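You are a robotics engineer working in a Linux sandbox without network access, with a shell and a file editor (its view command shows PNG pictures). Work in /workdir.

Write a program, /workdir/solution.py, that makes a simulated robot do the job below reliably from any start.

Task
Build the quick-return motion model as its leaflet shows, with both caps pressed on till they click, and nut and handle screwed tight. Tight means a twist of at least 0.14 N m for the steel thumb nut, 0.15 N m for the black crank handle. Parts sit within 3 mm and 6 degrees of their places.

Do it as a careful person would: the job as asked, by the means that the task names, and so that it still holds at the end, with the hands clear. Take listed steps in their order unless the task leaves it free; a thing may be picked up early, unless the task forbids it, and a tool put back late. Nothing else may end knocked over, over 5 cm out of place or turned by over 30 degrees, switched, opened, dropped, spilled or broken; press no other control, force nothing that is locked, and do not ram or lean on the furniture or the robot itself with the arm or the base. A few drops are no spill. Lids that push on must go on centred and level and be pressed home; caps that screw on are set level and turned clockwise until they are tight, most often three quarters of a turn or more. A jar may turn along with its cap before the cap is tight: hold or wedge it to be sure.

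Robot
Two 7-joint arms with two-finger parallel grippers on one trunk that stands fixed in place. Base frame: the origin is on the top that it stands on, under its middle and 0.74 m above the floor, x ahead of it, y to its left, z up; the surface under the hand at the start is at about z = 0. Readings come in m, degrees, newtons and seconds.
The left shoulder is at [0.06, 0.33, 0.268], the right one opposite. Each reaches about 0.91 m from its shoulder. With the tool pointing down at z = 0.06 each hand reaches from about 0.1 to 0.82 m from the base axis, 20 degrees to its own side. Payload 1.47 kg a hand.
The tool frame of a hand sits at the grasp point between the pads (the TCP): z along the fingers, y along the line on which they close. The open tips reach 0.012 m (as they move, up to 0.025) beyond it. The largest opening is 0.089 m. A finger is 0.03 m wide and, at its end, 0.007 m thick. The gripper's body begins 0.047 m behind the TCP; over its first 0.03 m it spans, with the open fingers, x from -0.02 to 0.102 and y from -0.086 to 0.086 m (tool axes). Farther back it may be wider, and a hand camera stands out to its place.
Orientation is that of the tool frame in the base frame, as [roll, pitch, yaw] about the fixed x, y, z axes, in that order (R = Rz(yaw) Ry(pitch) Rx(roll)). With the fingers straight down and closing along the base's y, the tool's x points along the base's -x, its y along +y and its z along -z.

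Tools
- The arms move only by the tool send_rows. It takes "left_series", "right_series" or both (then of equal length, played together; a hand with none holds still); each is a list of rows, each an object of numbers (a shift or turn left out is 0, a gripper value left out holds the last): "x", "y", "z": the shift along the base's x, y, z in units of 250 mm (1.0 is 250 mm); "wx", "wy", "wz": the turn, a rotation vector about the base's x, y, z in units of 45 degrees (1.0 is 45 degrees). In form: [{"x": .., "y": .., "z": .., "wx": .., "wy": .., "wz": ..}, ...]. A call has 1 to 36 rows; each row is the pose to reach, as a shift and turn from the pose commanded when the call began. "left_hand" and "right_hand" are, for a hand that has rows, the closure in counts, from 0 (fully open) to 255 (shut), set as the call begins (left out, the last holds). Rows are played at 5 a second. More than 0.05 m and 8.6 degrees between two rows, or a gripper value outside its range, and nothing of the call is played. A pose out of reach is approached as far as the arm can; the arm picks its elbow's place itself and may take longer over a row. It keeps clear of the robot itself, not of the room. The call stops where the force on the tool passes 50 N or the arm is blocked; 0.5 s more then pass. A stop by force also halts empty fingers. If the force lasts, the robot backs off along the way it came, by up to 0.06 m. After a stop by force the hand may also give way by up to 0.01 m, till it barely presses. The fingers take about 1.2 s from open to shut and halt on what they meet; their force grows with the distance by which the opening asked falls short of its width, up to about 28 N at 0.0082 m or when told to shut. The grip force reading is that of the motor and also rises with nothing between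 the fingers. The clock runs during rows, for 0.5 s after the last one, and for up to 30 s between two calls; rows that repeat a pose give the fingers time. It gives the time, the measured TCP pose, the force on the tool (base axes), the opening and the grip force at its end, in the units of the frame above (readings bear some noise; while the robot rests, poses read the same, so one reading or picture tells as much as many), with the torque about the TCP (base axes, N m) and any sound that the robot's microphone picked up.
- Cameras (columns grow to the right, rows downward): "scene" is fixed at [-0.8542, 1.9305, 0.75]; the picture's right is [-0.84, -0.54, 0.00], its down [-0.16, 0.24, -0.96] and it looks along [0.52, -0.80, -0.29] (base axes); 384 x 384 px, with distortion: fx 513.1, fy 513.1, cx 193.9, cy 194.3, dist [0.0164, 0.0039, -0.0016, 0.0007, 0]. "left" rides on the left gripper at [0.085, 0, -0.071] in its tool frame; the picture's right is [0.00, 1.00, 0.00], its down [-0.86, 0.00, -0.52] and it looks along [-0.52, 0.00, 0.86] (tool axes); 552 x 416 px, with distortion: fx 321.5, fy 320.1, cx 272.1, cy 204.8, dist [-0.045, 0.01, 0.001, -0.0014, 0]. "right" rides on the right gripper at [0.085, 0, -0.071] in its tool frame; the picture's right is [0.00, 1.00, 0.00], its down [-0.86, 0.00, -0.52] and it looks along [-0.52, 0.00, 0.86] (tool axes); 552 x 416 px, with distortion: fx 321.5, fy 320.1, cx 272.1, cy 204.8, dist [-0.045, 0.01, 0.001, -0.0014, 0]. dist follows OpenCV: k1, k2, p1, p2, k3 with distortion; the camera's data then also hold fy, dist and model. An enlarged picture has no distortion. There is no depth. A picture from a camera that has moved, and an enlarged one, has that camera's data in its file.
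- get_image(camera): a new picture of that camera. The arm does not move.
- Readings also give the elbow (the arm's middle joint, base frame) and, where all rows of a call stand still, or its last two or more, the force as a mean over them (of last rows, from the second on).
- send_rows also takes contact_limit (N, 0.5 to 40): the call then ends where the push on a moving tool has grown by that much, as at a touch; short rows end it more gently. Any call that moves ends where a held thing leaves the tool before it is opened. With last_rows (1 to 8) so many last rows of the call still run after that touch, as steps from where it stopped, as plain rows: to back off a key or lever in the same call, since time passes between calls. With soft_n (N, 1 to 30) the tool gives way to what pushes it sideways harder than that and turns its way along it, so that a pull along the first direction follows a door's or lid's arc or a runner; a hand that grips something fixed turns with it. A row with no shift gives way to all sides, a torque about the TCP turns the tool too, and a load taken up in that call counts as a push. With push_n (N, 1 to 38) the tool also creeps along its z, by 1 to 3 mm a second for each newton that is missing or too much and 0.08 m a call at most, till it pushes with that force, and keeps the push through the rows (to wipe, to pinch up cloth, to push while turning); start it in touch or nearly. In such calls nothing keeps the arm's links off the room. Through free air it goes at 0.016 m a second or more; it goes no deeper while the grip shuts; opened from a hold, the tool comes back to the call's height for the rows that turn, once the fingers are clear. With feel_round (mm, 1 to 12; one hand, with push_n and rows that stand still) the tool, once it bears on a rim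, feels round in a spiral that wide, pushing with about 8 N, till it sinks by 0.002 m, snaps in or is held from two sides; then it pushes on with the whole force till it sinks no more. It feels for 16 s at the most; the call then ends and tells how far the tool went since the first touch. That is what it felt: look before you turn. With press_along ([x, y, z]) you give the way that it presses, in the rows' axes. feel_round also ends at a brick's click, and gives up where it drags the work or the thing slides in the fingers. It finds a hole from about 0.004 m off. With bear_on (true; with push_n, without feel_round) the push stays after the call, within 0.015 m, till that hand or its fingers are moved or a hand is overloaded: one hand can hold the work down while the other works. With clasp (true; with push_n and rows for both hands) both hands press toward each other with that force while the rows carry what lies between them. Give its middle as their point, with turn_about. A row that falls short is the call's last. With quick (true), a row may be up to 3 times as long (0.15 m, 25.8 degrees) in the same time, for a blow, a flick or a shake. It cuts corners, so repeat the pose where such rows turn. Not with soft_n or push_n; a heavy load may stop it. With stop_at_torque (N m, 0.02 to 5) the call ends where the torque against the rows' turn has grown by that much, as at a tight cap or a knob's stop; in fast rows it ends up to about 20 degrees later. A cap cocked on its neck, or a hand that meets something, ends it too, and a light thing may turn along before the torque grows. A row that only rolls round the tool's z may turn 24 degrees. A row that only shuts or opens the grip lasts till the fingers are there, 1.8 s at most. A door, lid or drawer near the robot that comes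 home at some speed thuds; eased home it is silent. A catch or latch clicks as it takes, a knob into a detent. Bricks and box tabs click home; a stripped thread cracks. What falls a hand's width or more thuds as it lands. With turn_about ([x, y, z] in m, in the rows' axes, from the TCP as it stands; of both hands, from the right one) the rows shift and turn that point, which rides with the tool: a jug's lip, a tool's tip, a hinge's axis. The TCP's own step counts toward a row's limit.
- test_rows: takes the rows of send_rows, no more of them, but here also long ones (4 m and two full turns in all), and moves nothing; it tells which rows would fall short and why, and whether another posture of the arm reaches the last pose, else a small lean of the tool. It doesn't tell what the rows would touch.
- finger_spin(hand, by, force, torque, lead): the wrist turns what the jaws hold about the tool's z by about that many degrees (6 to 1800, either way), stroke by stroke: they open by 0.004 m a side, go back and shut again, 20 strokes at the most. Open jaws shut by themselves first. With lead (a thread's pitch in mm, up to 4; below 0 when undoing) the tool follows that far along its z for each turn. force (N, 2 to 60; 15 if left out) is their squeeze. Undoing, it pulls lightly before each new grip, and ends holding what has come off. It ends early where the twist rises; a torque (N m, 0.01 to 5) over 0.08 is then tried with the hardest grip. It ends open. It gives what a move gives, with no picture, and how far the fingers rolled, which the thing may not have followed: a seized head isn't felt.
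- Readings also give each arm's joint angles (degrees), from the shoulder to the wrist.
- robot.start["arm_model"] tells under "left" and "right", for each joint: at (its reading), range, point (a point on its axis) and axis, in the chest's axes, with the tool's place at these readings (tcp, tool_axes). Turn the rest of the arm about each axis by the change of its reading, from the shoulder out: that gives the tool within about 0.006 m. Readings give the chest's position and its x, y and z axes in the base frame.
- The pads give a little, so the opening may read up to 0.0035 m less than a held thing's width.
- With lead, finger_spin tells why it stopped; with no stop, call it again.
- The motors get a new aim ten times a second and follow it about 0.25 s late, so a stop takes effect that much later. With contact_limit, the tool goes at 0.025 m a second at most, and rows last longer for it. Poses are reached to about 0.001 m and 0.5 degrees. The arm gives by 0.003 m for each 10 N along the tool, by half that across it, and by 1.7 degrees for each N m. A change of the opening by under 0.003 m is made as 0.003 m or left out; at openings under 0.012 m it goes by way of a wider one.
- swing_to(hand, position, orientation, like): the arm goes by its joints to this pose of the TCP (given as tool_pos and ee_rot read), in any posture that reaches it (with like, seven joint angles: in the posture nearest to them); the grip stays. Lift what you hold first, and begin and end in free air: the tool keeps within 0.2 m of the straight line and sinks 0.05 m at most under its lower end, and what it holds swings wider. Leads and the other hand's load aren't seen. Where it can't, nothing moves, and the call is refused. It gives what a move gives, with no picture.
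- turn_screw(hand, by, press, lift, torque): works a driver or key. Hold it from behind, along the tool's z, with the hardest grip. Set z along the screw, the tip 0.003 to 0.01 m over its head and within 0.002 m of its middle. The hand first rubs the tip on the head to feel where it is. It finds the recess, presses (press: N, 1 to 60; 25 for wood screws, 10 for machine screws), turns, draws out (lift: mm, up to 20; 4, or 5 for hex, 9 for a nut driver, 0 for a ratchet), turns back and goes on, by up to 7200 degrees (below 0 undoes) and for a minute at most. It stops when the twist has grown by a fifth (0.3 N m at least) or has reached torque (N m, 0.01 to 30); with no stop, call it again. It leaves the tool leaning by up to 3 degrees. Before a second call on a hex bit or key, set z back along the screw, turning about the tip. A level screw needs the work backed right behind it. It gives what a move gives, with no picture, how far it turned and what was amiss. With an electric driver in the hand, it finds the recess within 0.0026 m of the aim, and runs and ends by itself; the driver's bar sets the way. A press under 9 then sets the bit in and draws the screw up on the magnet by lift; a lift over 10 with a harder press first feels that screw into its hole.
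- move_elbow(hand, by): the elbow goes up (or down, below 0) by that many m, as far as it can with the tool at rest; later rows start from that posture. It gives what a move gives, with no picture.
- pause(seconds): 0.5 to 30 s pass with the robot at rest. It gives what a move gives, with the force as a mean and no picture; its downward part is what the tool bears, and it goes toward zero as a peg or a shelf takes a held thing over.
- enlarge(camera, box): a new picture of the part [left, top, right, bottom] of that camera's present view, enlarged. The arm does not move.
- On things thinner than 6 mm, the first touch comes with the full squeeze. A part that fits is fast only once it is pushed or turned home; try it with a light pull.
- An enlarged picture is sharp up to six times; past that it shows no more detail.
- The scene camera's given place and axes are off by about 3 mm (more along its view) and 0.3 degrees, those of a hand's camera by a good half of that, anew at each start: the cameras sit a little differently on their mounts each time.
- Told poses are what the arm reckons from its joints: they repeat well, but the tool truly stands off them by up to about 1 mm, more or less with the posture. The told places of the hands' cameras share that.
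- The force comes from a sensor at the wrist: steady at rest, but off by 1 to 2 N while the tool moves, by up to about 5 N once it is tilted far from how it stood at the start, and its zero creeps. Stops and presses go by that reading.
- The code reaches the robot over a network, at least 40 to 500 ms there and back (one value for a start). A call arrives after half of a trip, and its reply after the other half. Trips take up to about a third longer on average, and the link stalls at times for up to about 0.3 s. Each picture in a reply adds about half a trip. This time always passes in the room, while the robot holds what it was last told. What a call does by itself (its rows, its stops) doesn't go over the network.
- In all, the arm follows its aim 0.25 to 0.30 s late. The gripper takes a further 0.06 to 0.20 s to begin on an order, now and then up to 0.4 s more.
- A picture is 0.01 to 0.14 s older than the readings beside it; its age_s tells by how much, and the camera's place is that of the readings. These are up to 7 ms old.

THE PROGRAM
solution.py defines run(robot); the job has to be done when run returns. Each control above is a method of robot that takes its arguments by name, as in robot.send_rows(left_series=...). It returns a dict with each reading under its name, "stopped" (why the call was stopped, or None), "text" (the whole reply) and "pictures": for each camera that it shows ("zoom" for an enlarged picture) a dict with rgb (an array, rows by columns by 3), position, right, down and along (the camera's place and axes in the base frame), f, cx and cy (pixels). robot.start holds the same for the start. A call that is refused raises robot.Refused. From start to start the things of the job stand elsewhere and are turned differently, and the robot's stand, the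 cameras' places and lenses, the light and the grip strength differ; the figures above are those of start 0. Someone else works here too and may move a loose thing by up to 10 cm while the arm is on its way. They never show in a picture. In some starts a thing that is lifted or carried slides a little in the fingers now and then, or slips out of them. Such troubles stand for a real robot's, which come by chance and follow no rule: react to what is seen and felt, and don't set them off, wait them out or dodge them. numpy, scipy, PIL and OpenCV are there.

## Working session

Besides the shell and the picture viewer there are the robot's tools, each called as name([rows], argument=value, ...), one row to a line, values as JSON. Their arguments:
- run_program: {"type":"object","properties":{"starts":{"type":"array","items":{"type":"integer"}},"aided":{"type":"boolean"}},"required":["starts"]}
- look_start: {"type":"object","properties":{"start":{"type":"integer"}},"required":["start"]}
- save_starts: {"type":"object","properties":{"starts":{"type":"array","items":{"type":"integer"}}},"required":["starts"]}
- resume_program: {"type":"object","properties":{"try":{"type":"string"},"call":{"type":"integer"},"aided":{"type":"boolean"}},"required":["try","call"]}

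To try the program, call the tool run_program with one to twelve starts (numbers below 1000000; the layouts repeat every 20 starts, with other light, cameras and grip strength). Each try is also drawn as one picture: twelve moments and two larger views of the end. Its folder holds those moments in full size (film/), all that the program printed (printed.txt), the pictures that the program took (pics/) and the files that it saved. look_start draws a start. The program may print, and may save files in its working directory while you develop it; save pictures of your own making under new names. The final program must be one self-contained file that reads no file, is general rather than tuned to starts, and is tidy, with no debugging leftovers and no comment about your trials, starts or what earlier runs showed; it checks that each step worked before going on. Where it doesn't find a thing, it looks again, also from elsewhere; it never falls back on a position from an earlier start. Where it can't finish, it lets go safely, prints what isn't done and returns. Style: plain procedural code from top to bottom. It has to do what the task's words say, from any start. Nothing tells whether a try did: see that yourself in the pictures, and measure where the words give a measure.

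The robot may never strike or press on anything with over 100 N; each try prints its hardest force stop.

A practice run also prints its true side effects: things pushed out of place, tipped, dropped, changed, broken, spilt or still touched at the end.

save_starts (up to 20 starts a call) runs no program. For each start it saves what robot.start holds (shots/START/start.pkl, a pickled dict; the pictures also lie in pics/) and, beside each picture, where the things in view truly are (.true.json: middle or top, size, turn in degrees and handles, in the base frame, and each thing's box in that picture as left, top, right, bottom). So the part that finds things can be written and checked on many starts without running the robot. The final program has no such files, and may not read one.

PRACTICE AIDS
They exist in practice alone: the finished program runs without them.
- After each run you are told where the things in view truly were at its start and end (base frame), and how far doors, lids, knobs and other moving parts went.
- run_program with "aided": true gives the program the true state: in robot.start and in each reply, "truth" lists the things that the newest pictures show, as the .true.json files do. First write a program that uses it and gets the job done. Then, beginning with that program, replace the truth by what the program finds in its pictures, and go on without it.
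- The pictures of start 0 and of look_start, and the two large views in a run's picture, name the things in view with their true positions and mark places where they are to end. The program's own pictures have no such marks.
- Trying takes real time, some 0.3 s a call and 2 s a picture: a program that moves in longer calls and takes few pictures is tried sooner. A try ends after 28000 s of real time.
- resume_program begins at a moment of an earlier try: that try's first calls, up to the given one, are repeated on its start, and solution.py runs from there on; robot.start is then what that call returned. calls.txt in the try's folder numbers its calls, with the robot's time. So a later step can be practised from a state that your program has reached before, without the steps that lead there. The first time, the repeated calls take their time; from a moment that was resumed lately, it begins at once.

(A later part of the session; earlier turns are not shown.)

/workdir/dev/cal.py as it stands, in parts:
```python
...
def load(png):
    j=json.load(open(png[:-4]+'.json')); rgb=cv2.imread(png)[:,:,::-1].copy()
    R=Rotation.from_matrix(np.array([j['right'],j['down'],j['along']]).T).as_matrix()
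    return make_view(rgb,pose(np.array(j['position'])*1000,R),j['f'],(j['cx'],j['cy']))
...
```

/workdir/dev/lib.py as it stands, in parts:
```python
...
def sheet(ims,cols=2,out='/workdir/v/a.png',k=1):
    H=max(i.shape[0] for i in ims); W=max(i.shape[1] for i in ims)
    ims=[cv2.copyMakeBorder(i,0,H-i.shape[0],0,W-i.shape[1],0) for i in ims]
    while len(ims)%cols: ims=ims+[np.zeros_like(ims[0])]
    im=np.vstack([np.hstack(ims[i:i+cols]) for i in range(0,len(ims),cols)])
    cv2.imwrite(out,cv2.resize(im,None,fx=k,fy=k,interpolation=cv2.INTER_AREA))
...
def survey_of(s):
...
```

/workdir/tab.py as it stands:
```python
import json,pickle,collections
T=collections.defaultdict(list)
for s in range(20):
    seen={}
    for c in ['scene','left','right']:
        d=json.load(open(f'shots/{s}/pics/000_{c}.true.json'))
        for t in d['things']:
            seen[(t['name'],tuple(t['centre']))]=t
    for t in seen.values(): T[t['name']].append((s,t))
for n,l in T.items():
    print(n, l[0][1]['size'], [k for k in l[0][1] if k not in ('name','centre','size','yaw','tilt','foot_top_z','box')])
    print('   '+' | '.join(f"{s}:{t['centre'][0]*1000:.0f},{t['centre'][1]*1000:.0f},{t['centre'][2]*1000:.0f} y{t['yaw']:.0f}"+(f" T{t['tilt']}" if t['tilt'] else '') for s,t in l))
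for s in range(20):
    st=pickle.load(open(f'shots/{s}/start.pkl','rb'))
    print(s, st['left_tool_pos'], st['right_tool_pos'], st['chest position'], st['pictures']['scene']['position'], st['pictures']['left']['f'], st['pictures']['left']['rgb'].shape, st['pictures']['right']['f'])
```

```bash
cd /workdir; cat dev/lib.py dev/par.py dev/t_common.py dev/t_survey.py dev/c4.py dev/c5.py dev/cal.py
```

```text
import glob,pickle,json,sys,time
for f in sorted(glob.glob('/workdir/src/*.py')): exec(compile(open(f).read(),f,'exec'))
def start_of(s): return pickle.load(open(f'/workdir/shots/{s}/start.pkl','rb'))
def truth_of(s):
    seen={}
    for c in ['scene','left','right']:
        for t in json.load(open(f'/workdir/shots/{s%20}/pics/000_{c}.true.json'))['things']: seen[(t['name'],tuple(t['centre']))]=t
    return list(seen.values())
np.set_printoptions(precision=2,suppress=True,linewidth=200)
def draw(view,items,k=1,others=(),im=None):
    if im is None: im=cv2.resize(np.clip(view.rgb[:,:,::-1],0,255).astype(np.uint8),None,fx=k,fy=k,interpolation=cv2.INTER_CUBIC)
    for model,T in items:
        idx,out=edges_in_view(model,T,view,others,most=3000)
        px=(project(view,place(T,model.edge[idx]))[0]+0.5)*k-0.5
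        for p,o in zip(px,out): cv2.circle(im,(int(round(p[0]*16)),int(round(p[1]*16))),12,(0,0,255) if o else (0,255,0),-1,cv2.LINE_AA,4)
    return im
def sheet(ims,cols=2,out='/workdir/v/a.png',k=1):
    H=max(i.shape[0] for i in ims); W=max(i.shape[1] for i in ims)
    ims=[cv2.copyMakeBorder(i,0,H-i.shape[0],0,W-i.shape[1],0) for i in ims]
    while len(ims)%cols: ims=ims+[np.zeros_like(ims[0])]
    im=np.vstack([np.hstack(ims[i:i+cols]) for i in range(0,len(ims),cols)])
    cv2.imwrite(out,cv2.resize(im,None,fx=k,fy=k,interpolation=cv2.INTER_AREA))
def bundle(make,p,obs,free,reaches,K,sig=0.1,quiet=False):
    """obs: [views,T,T0]; K 6x6 prior stiffness"""
    p0=dict(p)
    for reach in reaches:
        m=make(p); D=[]; key=lambda m: np.c_[m.edge,4*m.face_a,4*m.face_b]
        for k in free:
            q=dict(p); q[k]+=0.05; m2=make(q); d,i=cKDTree(key(m2)).query(key(m))
            dd=m2.edge[i]-m.edge; dd-=m2.tangent[i]*(dd*m2.tangent[i]).sum(1,keepdims=True); dd/=0.05
            dd[np.linalg.norm(dd,axis=1)>2.2]=0; D.append(dd)
        D=np.array(D).reshape(len(free),len(m.edge),3); n=len(free); N=n+6*len(obs); H=np.zeros((N,N)); g=np.zeros(N); blocks=[]
        for j,(vs,T,T0) in enumerate(obs):
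            c=place(T,m.centre); s=n+6*j; cols=np.r_[:n,s:s+6]
            for v in vs:
                idx,out=edges_in_view(m,T,v,most=3000)
                if len(idx)<5: continue
                r=match_edges(m,T,v,idx,reach)
                blocks.append((cols,np.c_[np.einsum('kmi,mi->mk',D[:,idx]@T[:3,:3].T,r.direction),r.direction,np.cross(r.points-c,r.direction)],r.miss,r.clear*np.minimum(r.length,1)))
            H[s:s+6,s:s+6]+=K; g[s:s+6]+=K@np.r_[place(T0,m.centre)-c,Rotation.from_matrix(T0[:3,:3]@T[:3,:3].T).as_rotvec()]
        for i,k in enumerate(free): H[i,i]+=sig; g[i]+=sig*(p0[k]-p[k])
        st=np.zeros(N)
        for so in (.6,.35,.25):
            A=H.copy(); b=g.copy()
            for cols,J,ms,ws in blocks:
                w=ws/(1+((ms-J@st[cols])/(so*reach))**2)**2; A[np.ix_(cols,cols)]+=J.T*w@J; b[cols]+=J.T*w@ms
            st=np.linalg.solve(A,b)
        for i,k in enumerate(free): p[k]+=st[i]
        for j,o in enumerate(obs):
            s=st[n+6*j:][:6]; o[1]=shifted(turned_about(o[1],place(o[1],m.centre),Rotation.from_rotvec(s[3:]).as_matrix()),s[:3])
    print(' '.join(f'{k}={p[k]:.2f}' for k in free))
    return make(p)
def survey_of(s):
    d=pickle.load(open(f'/workdir/data/survey{s}.pkl','rb')); M=pickle.load(open('/workdir/data/mounts.pkl','rb')); st=start_of(0)
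    cell=Record(hands=[new_hand(n,st) for n in ('left','right')]); take_readings(cell,st); vs=[]
    for h in cell.hands: h.tool=pose((0,0,-5000))
    for v in d['views']:
        h=cell.hands[v['hand']=='right']; rgb=v['rgb'].astype(np.float32); h.tool=v['tool']; h.mount=M[s,h.name]
        w=make_view(rgb,camera_of(h,h.tool),v['focal'],v['centre'],cv2.erode((rgb.sum(2)>3).astype(np.uint8),np.ones((13,13)),borderValue=0))
        blank_out_robot(cell,h,w,True); h.tool=pose((0,0,-5000)); w.hand=h.name; w.y=v['y']; vs.append(w)
    return vs,d['truth']
def cyl(profile,colour,at=(0,0),ends=(-1,1)): return solid(None,profile,colour,at,ends)
def stud(p,bottom,at):
    return cyl([(4,bottom),(4,p['sh']-p['shb']),(4-p['shb'],p['sh']),(3,p['sh']+.01),(3,p['top']-p['tb']),(3-p['tb'],p['top'])],'steel',at,(1,1))
def wheel(p): return [cyl(bevelled(0,p['t'],p['b'],44),'blue'),
    solid(rectangle(p['bl']+p['bw'],p['bw'],p['bw']/2),[(0,p['t']),(0,p['h']-p['bb']),(-p['bb'],p['h'])],'blue',(p['bx'],0),(1,1)),
    stud(p,p['h'],(p['r'],0)),bore(p['hr'],0,p['h'],(0,0),p['hb']),bore(p['tr'],0,p['t'],(-p['tx'],0),p['hb'])]
def pin(p): return [cyl([(8,p['a']),(8,p['top']-p['b']),(8-p['b'],p['top'])],'orange'),cyl([(p['r']-p['c'],0),(p['r'],p['c']),(p['r'],p['a'])],'steel',ends=(-1,-1))]
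def arm(p):
    w,W,r=p['w']/2,p['W']/2,p['r']
    up=np.vstack([arc((p['L'],0),w,0,90,7),[(p['b'],w)],arc((p['b']-r,W-r),r,0,90,5),arc((p['a']+r,W-r),r,90,180,5),[(p['a'],w)],arc((0,0),w,90,180,7)])
    o=np.vstack([up,(up*[1,-1])[-2:0:-1]])
    return [solid(o,bevelled(0,p['t'],p['bv']),'yellow'),peg(3,p['t'],p['top'],(p['L'],0)),bore(p['hr'],0,p['t'],(0,0),p['bv']),
       solid(rectangle(p['sb']-p['sa'],p['sw']),bevelled(0,p['t'],-p['bv']),None,((p['sa']+p['sb'])/2,0),hole=True)]
def block(p):
    s,b,i,c=p['s'],p['b'],p['i'],p['c']; h=p['h']
    return [solid(rectangle(20,20),[(-i-c,0),(-i,c),(-i,s),(-b,s+.01),(0,s+b),(0,h-s-b),(-b,h-s-.01),(-i,h-s),(-i,h-c),(-i-c,h)],'brass'),bore(p['hr'],0,h,(0,0),p['hb'])]
def rail(p): return [solid(rectangle(p['L'],p['w'],p['r']),bevelled(0,p['h'],p['b']),'steel')]+[bore(p['hr'],0,p['h'],(x,0),p['hb']) for x in (-p['x'],p['x'])]
def ram(p): return [solid(rectangle(44,p['w']),[(-p['c'],0),(0,p['c']),(0,p['h']-p['b']),(-p['b'],p['h'])],'green'),peg(3,p['h'],p['top'])]
def link(p): return [solid(rectangle(p['L'],p['w'],p['w']/2),bevelled(0,p['h'],p['b']),'black')]+[bore(p['hr'],0,p['h'],(x,0),p['hb']) for x in (-p['x'],p['x'])]
def cap(p): return [cyl([(8-p['c'],0),(8,p['c']),(8,p['h']-p['b']),(8-p['b'],p['h'])],'white'),
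    solid(None,[(p['hr']+p['hb'],0),(p['hr'],p['hb']),(p['hr'],9)],None,ends=(-1,-1),hole=True)]
def nut(p): return [cyl([(p['r']-.3,p['a']),(p['r'],p['a']+.3),(p['r'],p['h']-p['b']),(p['r']-p['b'],p['h'])],'steel'),cyl([(p['cr']-p['cb'],0),(p['cr'],p['cb']),(p['cr'],p['a'])],'steel',ends=(-1,-1)),bore(p['hr'],0,p['h'],(0,0),p['hb'])]
def handle(p): return [cyl([(p['r0']-.3,0),(p['r0'],.3),(p['r0'],p['a']),(p['r1'],p['a']+.3),(p['r1'],p['h']-p['bz']),(p['r1']-p['b'],p['h'])],'black')]
def double(p):
    up=np.array([(p['L'],0),(p['a'],p['W']),(p['a'],p['w']),(-p['a'],p['w']),(-p['a'],p['W'])])
    return [solid(np.vstack([up,-up]),bevelled(0,p['h'],p['b']),'red')]+[bore(p['hr'],0,p['h'],(x,0),p['hb']) for x in (-p['x'],p['x'])]
def curved(p):
    R,w,W=p['R'],p['w'],p['W']; pol=lambda r,a: arc((0,0),r,a,a,1)
    o=np.vstack([arc((0,0),R+w,p['a0'],p['a1'],16),pol(R+W,p['a1']),pol(p['Rt'],p['at']),pol(R-W,p['a1']),arc((0,0),R-w,p['a1'],p['a0'],16)])
    return [solid(o,bevelled(0,p['h'],p['b']),'red')]+[bore(p['hr'],0,p['h'],pol(R,a)[0],p['hb']) for a in (p['h0'],p['h1'])]
def board(p):
    z=p['z']; A=(p['ax'],p['ay']); Pv=(p['px'],p['py'])
    pegs=[(p['x0'],p['y0']),(p['x1'],p['y0']),(p['x0'],p['y1']),(p['x1'],p['y1']),(p['x2'],p['y2']),(p['x2'],p['y3'])]
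    return [solid(rectangle(p['L'],p['W'],p['cr']),[(0,0),(0,z-p['b']),(-p['b'],z)],'white'),
      cyl([(p['wr'],z),(p['wr'],p['wz'])],'black',A,(1,1)),peg(4,p['wz'],p['az'],A),
      cyl([(p['pr'],z),(p['pr'],p['pz']-p['pb']),(p['pr']-p['pb'],p['pz'])],'black',Pv,(1,1)),stud(p,p['pz'],Pv),
      solid(None,[(p['hr'],z-10),(p['hr'],z-p['hb']),(p['hr']+p['hb'],z)],None,(p['hx'],p['hy']),(1,1),True)]+\
      [peg(3,z,p['rz'],a) for a in pegs[:4]]+[peg(p['r2'],z,p['qz'],a) for a in pegs[4:]+[(p['cx0'],p['cy0']),(p['cx1'],p['cy1'])]]
PAR=dict(
 wheel=dict(t=8,b=.4,bl=22,bw=24,bx=11,h=17,bb=.3,sh=27,shb=.5,top=38,tb=1,r=22,hr=4.3,hb=.3,tr=3.3,tx=33),
 pin=dict(a=19,top=35,b=1,r=3,c=1),
 arm=dict(w=18,W=35,r=6,L=207,a=64,b=146,t=8,bv=.4,top=23,hr=4.3,sa=70,sb=140,sw=21),
 block=dict(s=1,b=.4,i=1,c=.3,h=10,hr=4.3,hb=.3),
 rail=dict(L=128,w=12,r=1,h=14,b=.5,hr=3.3,hb=.5,x=49),
 ram=dict(w=26,c=.3,h=30,b=.8,top=44),
 link=dict(L=93,w=18,h=6,b=.4,hr=3.4,hb=.4,x=37.5),
 cap=dict(c=.5,h=13,b=1.5,hr=3.2,hb=.6),
 nut=dict(r=10.8,a=3,h=13,b=.3,cr=8,cb=.5,hr=3.2,hb=.7),
 handle=dict(r0=12.8,a=11,r1=12.5,h=22,bz=3,b=3),
 double=dict(L=54,a=34,W=14,w=6.5,h=12,b=.3,hr=2.9,hb=.3,x=22),
 curved=dict(R=64,w=6.5,W=14,a0=-135,a1=-72,Rt=64,at=-52,h=12,b=.3,hr=2.9,hb=.3,h0=-126,h1=-80),
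 board=dict(L=316,W=212,cr=4,z=17,b=.6,ax=-30.5,ay=32,px=-134,py=32,wr=12,wz=20,az=36,pr=13,pz=37,pb=.3,sh=45,shb=.5,top=56,tb=1,hr=3.3,hb=.3,hx=-30.5,hy=-1,
    x0=65,x1=104,y0=12,y1=-86,x2=136,y2=-15,y3=-59,rz=28,r2=2.5,qz=26,cx0=-68,cy0=-20,cx1=-20,cy1=-31))
STEP=dict(wheel=1.5,arm=1.5,board=1.5,rail=1,double=1,curved=1,link=1,ram=1)
def mk(n,p=None): return shape(globals()[n](p or PAR[n]),STEP.get(n,0.7))
def calibrate(n,obs,free,reaches=(1.5,1,.6,.4,.3,.3),sig=0.7):
    """obs: list of [view,T]; each pose is tied to its first value along the line of sight"""
    p=PAR[n]; p0=dict(p); T0=[o[1].copy() for o in obs]
    for reach in reaches:
        m=mk(n); D=[]
        key=lambda m: np.c_[m.edge,4*m.face_a,4*m.face_b]
        for k in free:
            q=dict(p); q[k]+=0.05; m2=mk(n,q); d,i=cKDTree(key(m2)).query(key(m))
            dd=m2.edge[i]-m.edge; dd-=m2.tangent[i]*(dd*m2.tangent[i]).sum(1,keepdims=True); dd/=0.05
            dd[np.linalg.norm(dd,axis=1)>2.2]=0; D.append(dd)
        D=np.array(D); N=len(free)+6*len(obs); rows=[];ms=[];ws=[]
        H=np.zeros((N,N)); g=np.zeros(N)
        for j,(v,T) in enumerate(obs):
            idx,out=edges_in_view(m,T,v,most=3000); r=match_edges(m,T,v,idx,reach); c=place(T,m.centre)
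            J=np.zeros((len(idx),N)); J[:,:len(free)]=np.einsum('kmi,mi->mk',D[:,idx]@T[:3,:3].T,r.direction)
            s=len(free)+6*j; J[:,s:s+6]=np.c_[r.direction,np.cross(r.points-c,r.direction)]
            rows.append(J); ms.append(r.miss); ws.append(r.clear*np.minimum(r.length,1))
            K=np.diag([0.02,.02,.3,30,30,1]); H[s:s+6,s:s+6]+=K
            g[s:s+6]+=K@np.r_[place(T0[j],m.centre)-c,Rotation.from_matrix(T0[j][:3,:3]@T[:3,:3].T).as_rotvec()]
        J=np.vstack(rows); ms=np.concatenate(ms); ws=np.concatenate(ws); st=np.zeros(N)
        for i,k in enumerate(free): H[i,i]+=0.1; g[i]+=0.1*(p0[k]-p[k])
        for so in (.6,.35,.25):
            w=ws/(1+((ms-J@st)/(so*reach))**2)**2; st=np.linalg.solve(J.T*w@J+H,J.T*w@ms+g)
        for i,k in enumerate(free): p[k]+=st[i]
        for j,o in enumerate(obs):
            s=st[len(free)+6*j:][:6]; o[1]=shifted(turned_about(o[1],place(o[1],m.centre),Rotation.from_rotvec(s[3:]).as_matrix()),s[:3])
    print(n,' '.join(f'{k}={p[k]:.2f}' for k in free))
    m=mk(n)
    for v,T in obs: print('   ',place(T,m.centre).round(1),Rotation.from_matrix(T[:3,:3]).as_euler('xyz',degrees=True).round(1))
    return [draw(v,[(m,T)],1.5) if 0 else draw(v,[(m,T)],2)[:832,:1104] for v,T in obs]
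def init(n,files,c,R):
    m=mk(n); obs=[]
    for f in files:
        v=load(f); T=pose(np.array(c)-R@m.centre,R)
        T=refine(m,T,[v],[4,3,2,1.5,1],prior=(T,np.diag([.05,.05,5,3e3,3e3,10]))); obs.append([v,T])
    return obs
def sheet(ims,cols=2,out='/workdir/v/a.png',k=1):
    ims=[cv2.copyMakeBorder(i,0,max(0,ims[0].shape[0]-i.shape[0]),0,max(0,ims[0].shape[1]-i.shape[1]),0)[:ims[0].shape[0],:ims[0].shape[1]] for i in ims]
    while len(ims)%cols: ims=ims+[np.zeros_like(ims[0])]
    im=np.vstack([np.hstack(ims[i:i+cols]) for i in range(0,len(ims),cols)])
    cv2.imwrite(out,cv2.resize(im,None,fx=k,fy=k,interpolation=cv2.INTER_AREA))

import pickle,json,time
np.set_printoptions(precision=1,suppress=True,linewidth=200)
def which(robot):
    ts=robot.start['truth']; ts=ts['things'] if isinstance(ts,dict) else ts
    return max(range(20),key=lambda s:sum(any(t['name']==u['name'] and np.abs(np.subtract(t['centre'],u['centre'])).max()<0.002 for u in truth_of(s)) for t in ts))
def truth_of(s):
    seen={}
    for c in ['scene','left','right']:
        for t in json.load(open(f'/workdir/shots/{s%20}/pics/000_{c}.true.json'))['things']: seen[(t['name'],tuple(t['centre']))]=t
    return list(seen.values())
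def dump(name,x): pickle.dump(x,open(name,'wb'))

def run(robot):
    s=which(robot); by=[t for t in truth_of(s) if t['name']=='motion board'][0]['centre'][1]*1000
    cell=Record(robot=robot,hands=[new_hand(n,robot.start) for n in ('left','right')],wall=by-600,leaflet=pose((520,0,0),turn(Y,27)),leaflet_box=np.array([[(0,-500,0),(150,500,297)]],float))
    seen={}; plain=robot.enlarge
    def spy(**k):
        r=plain(**k); ts=r['truth']; ts=ts['things'] if isinstance(ts,dict) else ts
        for t in ts: seen[(t['name'],tuple(t['centre']))]=t
        return r
    cell.robot=Record(enlarge=spy,swing_to=robot.swing_to,send_rows=robot.send_rows)
    take_readings(cell,robot.start); L,Rr=cell.hands; out=dict(layout=s,views=[],fingers=[],truth=[]); t0=time.time()
    def goto(h,y):
        R=pointing_down(0,31); g=pose(np.array([380,y,420.])-R@LENS,R); q=posture(h,g)
        gap=[room_gap(cell,h,h.joints+(q-h.joints)*k,88) for k in np.linspace(0,1,20)]
        if gap[-1]<0: return False
        r=swing(cell,h,g,q); print(round(min(gap)),r['stopped'] or '',end=' '); return True
    def shot(h,y):
        v=wide_view(cell,h,np.array([(150,y-200,0),(590,y+200,0)],float),3)
        out['views'].append(dict(rgb=v.rgb.astype(np.float16),camera=v.camera,focal=v.focal,centre=v.centre,free=v.free,hand=h.name,tool=h.tool,y=y))
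    for h in (Rr,L):
        goto(h,330*h.outward); shot(h,330*h.outward)
        v=enlargement(cell,h,(0,0),PICTURE); out['fingers'].append((v.rgb,v.camera,v.focal,v.centre,h.tool,h.width,h.name))
    goto(Rr,-110); shot(Rr,-110)
    if by<-60 and goto(Rr,-530): shot(Rr,-530)
    else: goto(Rr,-330)
    goto(L,110); shot(L,110)
    if by>-60: goto(L,550); shot(L,550)
    print(time.time()-t0)
    out['truth']=list(seen.values()); dump('survey.pkl',out)
exec(open('/workdir/dev/lib.py').read())
F=pose(axes=np.c_[X,-Z,Y])
def fingers(p):
    b=[]
    for s in (1,-1):
        def plate(w,tip,L,r,y0,y1): return solid(rectangle(w,L,r),[(0,min(s*y0,s*y1)),(0,max(s*y0,s*y1))],'black',(0,L/2-tip))
        b+=[plate(p['w1'],p['z1'],40,p['r1'],p['g'],p['g']+p['t1']),plate(p['w2'],p['z2'],44,p['r2'],p['g']+p['t1'],p['g']+p['t2'])]
    m=shape(b,1.0); keep=(m.edge[:,1]<12)
    for k in ('edge','tangent','face_a','face_b','length','crease'): setattr(m,k,getattr(m,k)[keep])
    m.crease[:]=False
    return m
p=dict(w1=30,z1=11.5,r1=3,g=44.4,t1=2,t2=7,w2=32,z2=12.5,r2=4)
m=fingers(p); obs=[]; NOM=pose(LENS,np.c_[Y,np.cross(SIGHT,Y),SIGHT])
K=np.diag([.01,.01,.01,2e2,2e2,2e2])
for s in range(20,40):
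    d=pickle.load(open(f'data/survey{s}.pkl','rb'))
    for v in d['views'][:2]:
        rgb=v['rgb'].astype(np.float32); free=cv2.erode((rgb.sum(2)>3).astype(np.uint8),np.ones((13,13)),borderValue=0)
        w=make_view(rgb,NOM,v['focal'],v['centre'],free)
        T=refine(m,F,[w],[6,4,2,1],prior=(F,np.diag([.01,.01,.01,1e5,1e5,1e5]))); obs.append([[w],T,F]); w.slopes={k:x for k,x in w.slopes.items() if k==0}
m=bundle(fingers,p,obs,['w1','z1','r1','t1','t2','z2','r2'],(.5,.4,.3,.2,.2),K)
E=np.array([np.r_[(F@inverse(T)@NOM)[:3,3]-LENS,Rotation.from_matrix((F@inverse(T))[:3,:3]).as_rotvec(degrees=True)] for _,T,_ in obs])
print(E[:12]); print(E.mean(0),E.std(0))
sheet([draw(o[0][0],[(m,o[1])],1.6)[1050:] for o in obs[:2]],1)
pickle.dump({(20+i//2,('right','left')[i%2]):F@inverse(o[1])@NOM for i,o in enumerate(obs)},open('data/mounts.pkl','wb'))
exec(open('/workdir/dev/lib.py').read()); src=open('/workdir/dev/par.py').read(); exec(src[:src.index('def calibrate')])
p=PAR['board']; p.update(px=-130.5,y1=-84.5,y0=11.5,z=16.5,pz=38,sh=46)
m=mk('board'); obs=[]; tr=[]
for s in range(20,40):
    vs,ts=survey_of(s); t=[t for t in ts if t['name']=='motion board'][0]; T0=pose(np.array(t['centre'])*1000*(1,1,0),turn(Z,t['yaw']))
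    for h in ('left','right'):
        w=[v for v in vs if v.hand==h and abs(v.y-T0[1,3])<170]
        if not w: continue
        T=refine(m,T0,w,[4,2,1]); obs.append([w,T,T0]); tr.append((s,h))
        for v in w: v.slopes={k:x for k,x in v.slopes.items() if k==0}; v.rgb=v.rgb[:1,:1]
free='L W z ax ay px py wr wz az pr pz top hr hx hy x0 x1 y0 y1 x2 y2 y3 rz r2 qz cx0 cy0 cx1 cy1'.split()
m=bundle(lambda p:mk('board',p),p,obs,[k for k in free if k!='z'],(1,.8,.7,.7),np.diag([.01,.01,.01,1e2,1e2,1e2]))
E=np.array([np.r_[T[:3,3]-T0[:3,3],Rotation.from_matrix(T[:3,:3]@T0[:3,:3].T).as_rotvec(degrees=True)] for _,T,T0 in obs])
for t,e in zip(tr,E): print(t,e)
print(E.mean(0),E.std(0))
import json,glob,sys
for f in ['10_geom','30_fit']: exec(open(f'/workdir/src/{f}.py').read())
def load(png):
    j=json.load(open(png[:-4]+'.json')); rgb=cv2.imread(png)[:,:,::-1].copy()
    R=Rotation.from_matrix(np.array([j['right'],j['down'],j['along']]).T).as_matrix()
    return make_view(rgb,pose(np.array(j['position'])*1000,R),j['f'],(j['cx'],j['cy']))
def draw(view,items,k=2,others=()):
    im=cv2.resize(view.rgb[:,:,::-1],None,fx=k,fy=k,interpolation=cv2.INTER_CUBIC)
    for model,T in items:
        idx,out=edges_in_view(model,T,view,others,most=3000)
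        px=(project(view,place(T,model.edge[idx]))[0]+0.5)*k-0.5
        for p,o in zip(px,out): cv2.circle(im,(int(round(p[0]*16)),int(round(p[1]*16))),14,(0,0,255) if o else (0,255,0),-1,cv2.LINE_AA,4)
    return im
def back(view,px,z):
    d=view.camera[:3,:3]@np.r_[(np.array(px,float)-view.centre)/view.focal,1]; c=view.camera[:3,3]
    return c+d*(z-c[2])/d[2]
def Zs(run): return sorted(glob.glob(f'/workdir/runs/{run}/pics/*zoom.png'))
```

```bash
cd /workdir; ls runs; ls shots/15 shots/15/pics; python3 - <<'E'
import json
d=json.load(open('shots/15/pics/000_scene.true.json'))
print(json.dumps(d)[:5000])
E
```

```text
002_start1
003_start0
004_start0
005_start0
006_start0
007_start0
007_start1
007_start11
007_start17
008_start0
009_start20
009_start32
010_start20
010_start32
011_start20
012_start20
013_start20
013_start21
013_start22
013_start23
013_start24
013_start25
013_start26
013_start27
013_start28
013_start29
014_start30
014_start31
014_start32
014_start33
014_start34
014_start35
014_start36
014_start37
014_start38
014_start39
shots/15:
pics
start.pkl

shots/15/pics:
000_left.json
000_left.png
000_left.true.json
000_right.json
000_right.png
000_right.true.json
000_scene.json
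000_scene.png
000_scene.true.json
{"time_s": 0.0, "things": [{"name": "motion board", "centre": [0.279, -0.1, 0.028], "size": [0.316, 0.212, 0.056], "yaw": -90.0, "tilt": 0, "foot_top_z": [0.0, 0.056], "box": [171, 160, 232, 201]}, {"name": "blue crank wheel", "centre": [0.247, 0.252, 0.027], "size": [0.088, 0.088, 0.038], "yaw": 112.0, "tilt": 0, "foot_top_z": [0.008, 0.046], "box": [129, 185, 146, 200]}, {"name": "orange timing pin", "centre": [0.489, 0.318, 0.026], "size": [0.016, 0.016, 0.035], "yaw": -77.0, "tilt": 0, "foot_top_z": [0.008, 0.043]}, {"name": "yellow slotted arm", "centre": [0.4, 0.393, 0.02], "size": [0.225, 0.035, 0.023], "yaw": -3.0, "tilt": 0, "foot_top_z": [0.008, 0.031], "box": [109, 153, 117, 189]}, {"name": "brass slide block", "centre": [0.461, 0.248, 0.013], "size": [0.02, 0.02, 0.01], "yaw": -139.0, "tilt": 0, "foot_top_z": [0.008, 0.018]}, {"name": "guide rail", "centre": [0.239, -0.396, 0.015], "size": [0.012, 0.128, 0.014], "yaw": 79.0, "tilt": 0, "foot_top_z": [0.008, 0.022]}, {"name": "guide rail", "centre": [0.396, -0.364, 0.015], "size": [0.012, 0.128, 0.014], "yaw": 4.0, "tilt": 0, "foot_top_z": [0.008, 0.022], "box": [231, 154, 252, 160]}, {"name": "green ram", "centre": [0.342, -0.36, 0.03], "size": [0.026, 0.044, 0.044], "yaw": 82.0, "tilt": 0, "foot_top_z": [0.008, 0.052], "box": [240, 160, 247, 168]}, {"name": "black link", "centre": [0.265, -0.486, 0.021], "size": [0.093, 0.018, 0.006], "yaw": 1.0, "tilt": 0, "foot_top_z": [0.018, 0.024]}, {"name": "curved red arrow", "centre": [0.355, -0.544, 0.012], "size": [0.094, 0.033, 0.012], "yaw": -160.0, "tilt": 16, "foot_top_z": [-0.002, 0.026]}, {"name": "double red arrow", "centre": [0.477, -0.437, 0.014], "size": [0.028, 0.108, 0.012], "yaw": 62.0, "tilt": 0, "foot_top_z": [0.008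, 0.02], "box": [246, 137, 253, 152]}, {"name": "white push cap", "centre": [0.459, 0.173, 0.015], "size": [0.016, 0.016, 0.013], "yaw": -93.0, "tilt": 0, "foot_top_z": [0.008, 0.021]}, {"name": "steel thumb nut", "centre": [0.337, 0.274, 0.015], "size": [0.022, 0.022, 0.013], "yaw": -15.0, "tilt": 0, "foot_top_z": [0.008, 0.021]}, {"name": "black crank handle", "centre": [0.405, 0.176, 0.019], "size": [0.026, 0.026, 0.022], "yaw": 168.0, "tilt": 0, "foot_top_z": [0.008, 0.03], "box": [148, 163, 153, 168]}, {"name": "motion model leaflet", "centre": [0.626, -0.09, 0.133], "size": [0.42, 0.193, 0.265], "yaw": -90.0, "tilt": 0, "foot_top_z": [0.0, 0.265], "box": [152, 82, 231, 149]}, {"name": "parts board", "centre": [0.349, 0.273, 0.014], "size": [0.26, 0.32, 0.027], "yaw": -93.0, "tilt": 0, "foot_top_z": [0.0, 0.027], "box": [108, 151, 158, 205]}]}
```

```bash
cd /workdir; ls runs/003_start0 runs/003_start0/pics runs/004_start0/pics | head -60; python3 tab.py | sed -n 1,60p | cut -c1-200
```

```text
runs/003_start0:
calls.txt
film
film.png
pics
printed.txt
solution.py

runs/003_start0/pics:
000_left.json
000_left.png
000_right.json
000_right.png
000_scene.json
000_scene.png
003_right.json
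003_right.png
004_zoom.json
004_zoom.png
005_zoom.json
005_zoom.png
006_zoom.json
006_zoom.png
009_right.json
009_right.png
010_zoom.json
010_zoom.png
011_zoom.json
011_zoom.png
012_zoom.json
012_zoom.png
014_right.json
014_right.png
015_zoom.json
015_zoom.png
016_zoom.json
016_zoom.png
017_zoom.json
017_zoom.png

runs/004_start0/pics:
000_left.json
000_left.png
000_right.json
000_right.png
000_scene.json
000_scene.png
003_zoom.json
003_zoom.png
004_zoom.json
004_zoom.png
005_zoom.json
005_zoom.png
006_zoom.json
006_zoom.png
009_zoom.json
009_zoom.png
011_right.json
011_right.png
012_zoom.json
motion board [0.316, 0.212, 0.056] []
   0:297,51,28 y-91 | 1:281,54,28 y-87 | 2:263,-13,28 y-178 | 3:292,62,28 y171 | 4:323,-36,28 y-88 | 5:271,-44,28 y-89 | 6:326,-194,28 y-94 | 7:322,-41,28 y-173 | 8:254,-35,28 y-178 | 9:311,-190,28 y-
blue crank wheel [0.088, 0.088, 0.038] []
   0:306,329,27 y-14 | 1:206,369,27 y-8 | 2:264,263,27 y-90 | 3:247,284,27 y-176 | 4:190,212,26 y-122 T10 | 5:282,282,27 y-91 | 6:185,75,26 y-57 T9 | 7:187,228,27 y158 | 8:291,273,27 y97 | 9:191,96,27
orange timing pin [0.016, 0.016, 0.035] []
   0:239,410,26 y116 | 1:359,287,26 y-138 | 2:296,418,26 y128 | 3:324,248,26 y38 | 4:414,269,26 y-156 | 5:513,258,26 y-29 | 6:525,114,18 y64 | 7:454,215,26 y-177 | 8:278,196,26 y25 | 9:404,33,26 y38 |
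yellow slotted arm [0.225, 0.035, 0.023] []
   0:410,437,25 y11 T21 | 1:457,437,20 y-28 | 2:363,408,20 y86 | 3:278,448,25 y-146 T21 | 4:317,374,26 y36 T6 | 5:269,392,25 y13 T21 | 6:491,215,23 y-16 T7 | 7:240,428,20 y-1 | 8:356,363,30 y0 | 9:380
brass slide block [0.02, 0.02, 0.01] []
   0:298,510,10 y171 T38 | 1:290,290,13 y-7 | 2:273,182,5 y-178 | 3:343,401,13 y75 | 4:458,178,13 y-11 | 5:194,253,11 y-42 T33 | 6:296,137,13 y161 | 7:403,172,13 y-77 | 8:459,415,9 y-155 T34 | 9:406,-
guide rail [0.012, 0.128, 0.014] []
   0:331,-186,15 y-112 | 0:459,-256,15 y125 | 1:343,-209,15 y11 | 1:487,-375,6 y-93 T90 | 2:256,-270,15 y-97 | 2:397,-187,15 y61 | 3:282,-153,15 y-102 | 3:424,-373,15 y-65 | 4:488,-456,15 y-6 | 4:266,
green ram [0.026, 0.044, 0.044] []
   0:216,-174,30 y-95 | 1:474,-255,30 y-89 | 2:373,-398,30 y44 | 3:263,-273,30 y166 | 4:297,-238,30 y-21 | 5:437,-481,30 y-71 | 6:226,-501,30 y-170 | 8:472,-475,30 y32 | 9:298,-629,30 y136 | 10:204,-4
black link [0.093, 0.018, 0.006] []
   0:227,-348,21 y-7 | 1:225,-346,21 y-4 | 2:256,-382,21 y5 | 3:230,-324,21 y-12 | 4:253,-434,21 y-2 | 5:235,-437,21 y-1 | 6:266,-626,21 y-4 | 7:271,-433,21 y0 | 8:251,-432,21 y-1 | 9:271,-583,21 y0 |
curved red arrow [0.094, 0.033, 0.012] []
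   0:427,-394,14 y91 | 1:257,-189,14 y-135 | 2:417,-279,14 y33 | 3:443,-238,14 y-176 | 4:379,-351,14 y100 | 5:208,-269,14 y-153 | 6:470,-541,14 y92 | 7:413,-355,14 y-128 | 8:438,-272,14 y-133 | 9:408,
double red arrow [0.028, 0.108, 0.012] []
   0:334,-340,14 y-43 | 1:345,-363,14 y-173 | 2:475,-396,14 y-150 | 3:260,-392,12 y-106 T22 | 4:305,-496,12 y-108 T16 | 5:491,-351,12 y-148 T12 | 6:187,-627,13 y176 T33 | 7:519,-454,13 y-12 T22 | 8:36
white push cap [0.016, 0.016, 0.013] []
   0:422,230,8 y-5 T86 | 0:319,569,7 y-173 | 1:226,234,7 y-50 T180 | 1:478,393,15 y177 | 2:332,470,8 y2 T90 | 2:478,198,15 y-150 | 3:438,514,10 y-150 T38 | 3:409,343,15 y-107 | 4:495,168,15 y-124 | 4:
steel thumb nut [0.022, 0.022, 0.013] []
   0:454,275,15 y52 | 1:428,360,15 y112 | 2:226,356,15 y-150 | 3:524,307,10 y76 T42 | 4:347,228,15 y163 | 5:375,277,15 y91 | 6:394,82,15 y-173 | 7:399,333,15 y-64 | 8:236,162,15 y-43 | 9:383,69,15 y15
black crank handle [0.026, 0.026, 0.022] []
   0:434,329,19 y-110 | 1:333,384,19 y106 | 2:476,406,19 y-73 | 3:528,459,15 y109 T22 | 4:467,352,19 y-49 | 5:467,359,19 y-98 | 6:352,2,19 y14 | 7:474,346,19 y-71 | 8:453,278,19 y-33 | 9:515,151,19 y1
parts board [0.26, 0.32, 0.027] []
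   0:340,372,14 y-91 | 2:356,325,14 y-90 | 5:321,-360,9 y-91 | 6:356,125,14 y-90 | 7:356,-355,9 y-90 | 8:356,275,14 y-90 | 9:356,125,14 y-90 | 10:356,175,14 y-90 | 14:356,275,14 y-90 | 15:349,273,14 y
motion model leaflet [0.42, 0.193, 0.265] []
   1:624,40,133 y-90 | 3:626,60,133 y-90 | 4:630,-38,133 y-90 | 7:622,19,133 y-93 | 11:610,-136,133 y-85 | 12:629,204,133 y-90 | 13:626,-40,133 y-90 | 15:626,-90,133 y-90 | 16:626,-90,133 y-90 | 17:62
0 [0.3657, 0.2839, 0.3502] [0.3804, -0.0923, 0.3424] [0.0, 0.0001, 0.268] [-0.8542  1.9305  0.75  ] 321.5 (416, 552, 3) 321.5
1 [0.56, 0.33, 0.2585] [0.3838, -0.0782, 0.328] [-0.0, -0.0001, 0.268] [0.0673 0.2487 1.1331] 321.5 (416, 552, 3) 321.5
2 [0.4086, 0.2181, 0.3097] [0.369, -0.1315, 0.3508] [-0.0, -0.0001, 0.268] [-0.0442  0.8277  0.7397] 321.5 (416, 552, 3) 321.5
3 [0.416, 0.2028, 0.3073] [0.3701, -0.1296, 0.3202] [-0.0001, -0.0001, 0.268] [0.0388 0.8244 0.7319] 321.5 (416, 552, 3) 321.5
4 [0.4815, 0.097, 0.2859] [0.4266, -0.2747, 0.2938] [0.0002, 0.0, 0.268] [0.0285 0.9251 0.3722] 321.5 (416, 552, 3) 321.5
5 [0.3768, 0.1077, 0.2945] [0.3897, -0.2498, 0.3014] [-0.0001, -0.0, 0.2679] [-0.19   -0.0129  1.438 ] 321.5 (416, 552, 3) 321.5
6 [0.3901, 0.0313, 0.2845] [0.1028, -0.7283, 0.2684] [-0.0, -0.0002, 0.2678] [-0.1434  0.2286  0.9376] 321.5 (416, 552, 3) 321.5
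7 [0.3745, 0.1157, 0.3031] [0.4162, -0.2017, 0.2708] [-0.0001, 0.0, 0.2679] [-0.0073  0.8586  0.5881] 321.5 (416, 552, 3) 321.5
8 [0.4255, 0.1813, 0.2511] [0.3917, -0.2461, 0.2977] [0.0, 0.0, 0.2681] [0.0285 0.8799 0.5307] 321.5 (416, 552, 3) 321.5
9 [0.3897, 0.0381, 0.282] [0.3909, -0.321, 0.2872] [0.0002, 0.0, 0.2679] [-0.1411  0.3058  0.9149] 321.5 (416, 552, 3) 321.5
10 [0.3817, 0.0879, 0.3131] [0.3801, -0.3148, 0.3148] [-0.0001, 0.0, 0.2682] [0.0969 0.7236 0.5729] 321.5 (416, 552, 3) 321.5
11 [0.459, 0.0598, 0.243] [0.4698, -0.458, 0.3234] [-0.0001, 0.0001, 0.268] [ 0.0134 -0.05    1.166 ] 321.5 (416, 552, 3) 321.5
12 [0.349, 0.4166, 0.3346] [0.4628, 0.0052, 0.2995] [-0.0001, -0.0, 0.268] [-0.2572  0.3043  1.4204] 321.5 (416, 552, 3) 321.5
13 [0.4482, 0.1156, 0.2708] [0.5495, -0.3307, 0.2707] [0.0002, 0.0, 0.2681] [ 0.0972 -0.3707  1.0424] 321.5 (416, 552, 3) 321.5
14 [0.4431, 0.1331, 0.2676] [0.4097, -0.2151, 0.3212] [-0.0001, 0.0001, 0.2678] [-0.1964 -0.1459  1.3727] 321.5 (416, 552, 3) 321.5
15 [0.4494, 0.108, 0.2671] [0.2987, -0.6517, 0.3056] [-0.0001, -0.0001, 0.268] [-0.1045 -0.0074  0.7822] 321.5 (416, 552, 3) 321.5
16 [0.4572, 0.0708, 0.2595] [0.3607, -0.29, 0.3438] [0.0001, -0.0001, 0.2682] [-0.0938 -0.0098  0.7919] 321.5 (416, 552, 3) 321.5
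17 [0.4567, 0.0723, 0.242] [0.2736, -0.6688, 0.2678] [-0.0001, -0.0, 0.2679] [0.0413 0.1728 1.1161] 321.5 (416, 552, 3) 321.5
18 [0.3674, 0.135, 0.3427] [0.4008, -0.231, 0.277] [0.0001, -0.0001, 0.268] [-0.1455 -0.1796  1.4367] 321.5 (416, 552, 3) 321.5
19 [0.4628, 0.0153, 0.2985] [0.4149, -0.3353, 0.2757] [0.0, 0.0, 0.268] [-0.2166 -0.076   1.4868] 321.5 (416, 552, 3) 321.5
```

```bash
cd /workdir; cat dev/m.py; cat > dev/v1.py <<'E'
exec(open('/workdir/dev/lib.py').read())
vs,ts=survey_of(int(sys.argv[1]))
for v in vs: print(v.hand,v.y,v.rgb.shape,v.focal)
vs=sorted(vs,key=lambda v:-v.y)
sheet([np.clip(v.rgb[:,:,::-1],0,255).astype(np.uint8) for v in vs],3,k=0.42)
E
python3 dev/v1.py 35; ls runs/004_start0/pics/*.png
```

```text
import cv2,glob,numpy as np,sys
# usage: m.py out cols flip files...
out,cols,flip=sys.argv[1],int(sys.argv[2]),int(sys.argv[3])
ims=[]
for f in sys.argv[4:]:
    im=cv2.imread(f); 
    if flip: im=im[::-1,::-1]
    c=np.zeros((420,556,3),np.uint8); s=min(1,420/im.shape[0],556/im.shape[1])
    if s<1: im=cv2.resize(im,None,fx=s,fy=s,interpolation=cv2.INTER_AREA)
    c[:im.shape[0],:im.shape[1]]=im[:420,:556]
    cv2.putText(c,f.split('/')[-1][:-4],(3,14),0,0.45,(0,255,255),1); ims.append(c)
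while len(ims)%cols: ims.append(np.zeros_like(ims[0]))
cv2.imwrite(out,np.vstack([np.hstack(ims[i:i+cols]) for i in range(0,len(ims),cols)]))
right -330 (1189, 1073, 3) 926.2
left 330 (1190, 1074, 3) 926.8
right -110 (1189, 1073, 3) 926.8
right -530 (1189, 1073, 3) 926.2
left 110 (1189, 1073, 3) 926.8
runs/004_start0/pics/000_left.png
runs/004_start0/pics/000_right.png
runs/004_start0/pics/000_scene.png
runs/004_start0/pics/003_zoom.png
runs/004_start0/pics/004_zoom.png
runs/004_start0/pics/005_zoom.png
runs/004_start0/pics/006_zoom.png
runs/004_start0/pics/009_zoom.png
runs/004_start0/pics/011_right.png
runs/004_start0/pics/012_zoom.png
runs/004_start0/pics/013_zoom.png
runs/004_start0/pics/014_zoom.png
runs/004_start0/pics/015_zoom.png
runs/004_start0/pics/016_zoom.png
runs/004_start0/pics/017_zoom.png
```

View /workdir/v/a.png

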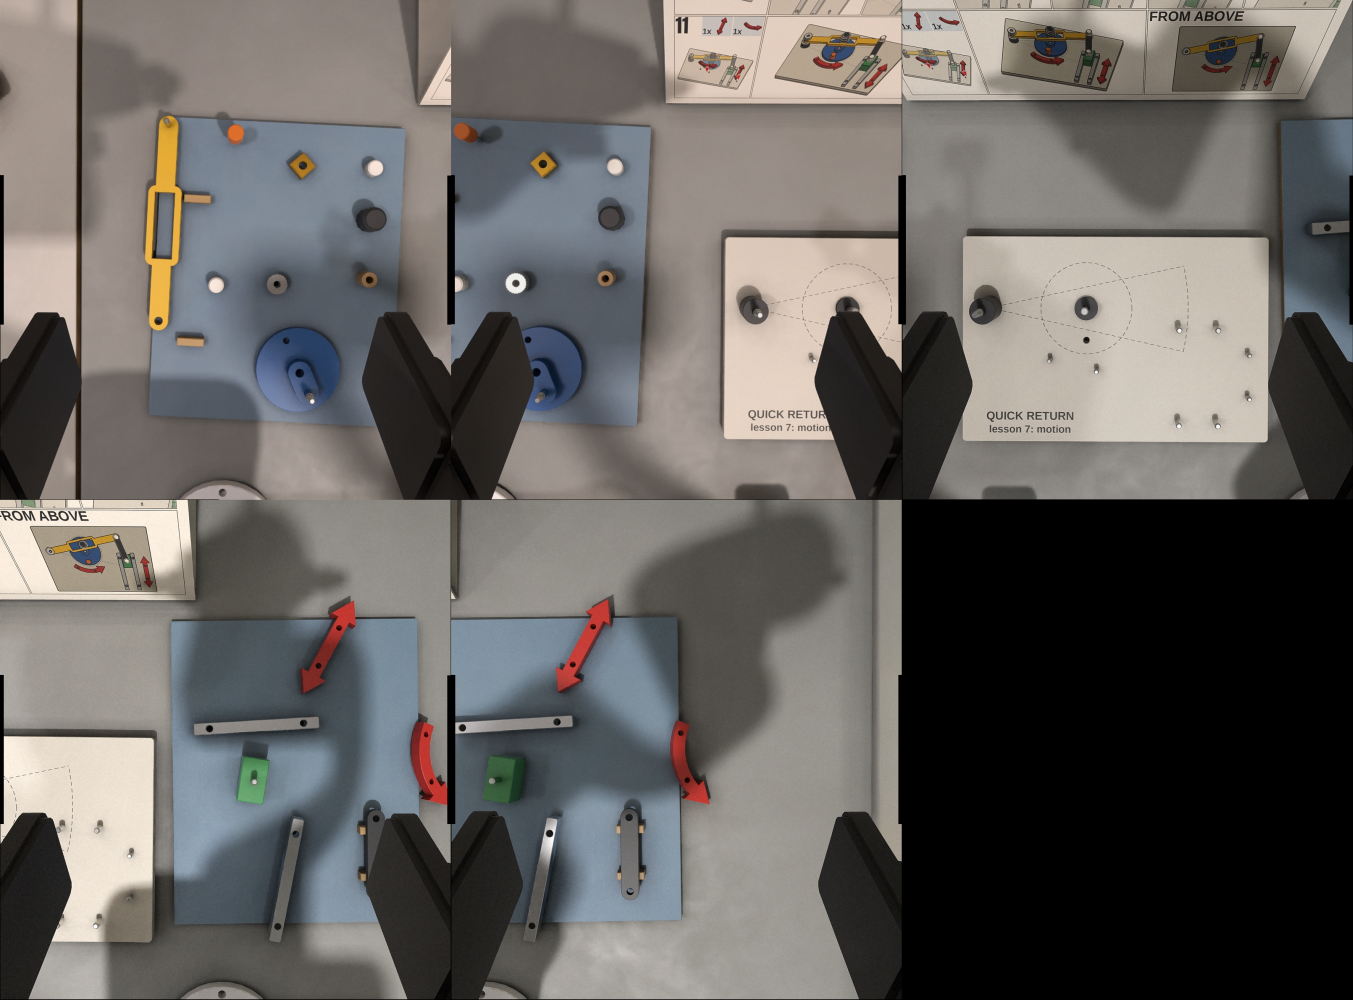

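```bash
cd /workdir; python3 dev/m.py v/a.png 3 0 runs/004_start0/pics/01[2-7]_zoom.png; python3 dev/m.py v/b.png 3 0 runs/004_start0/pics/00[3-9]_zoom.png
```

```text
(no output)
```

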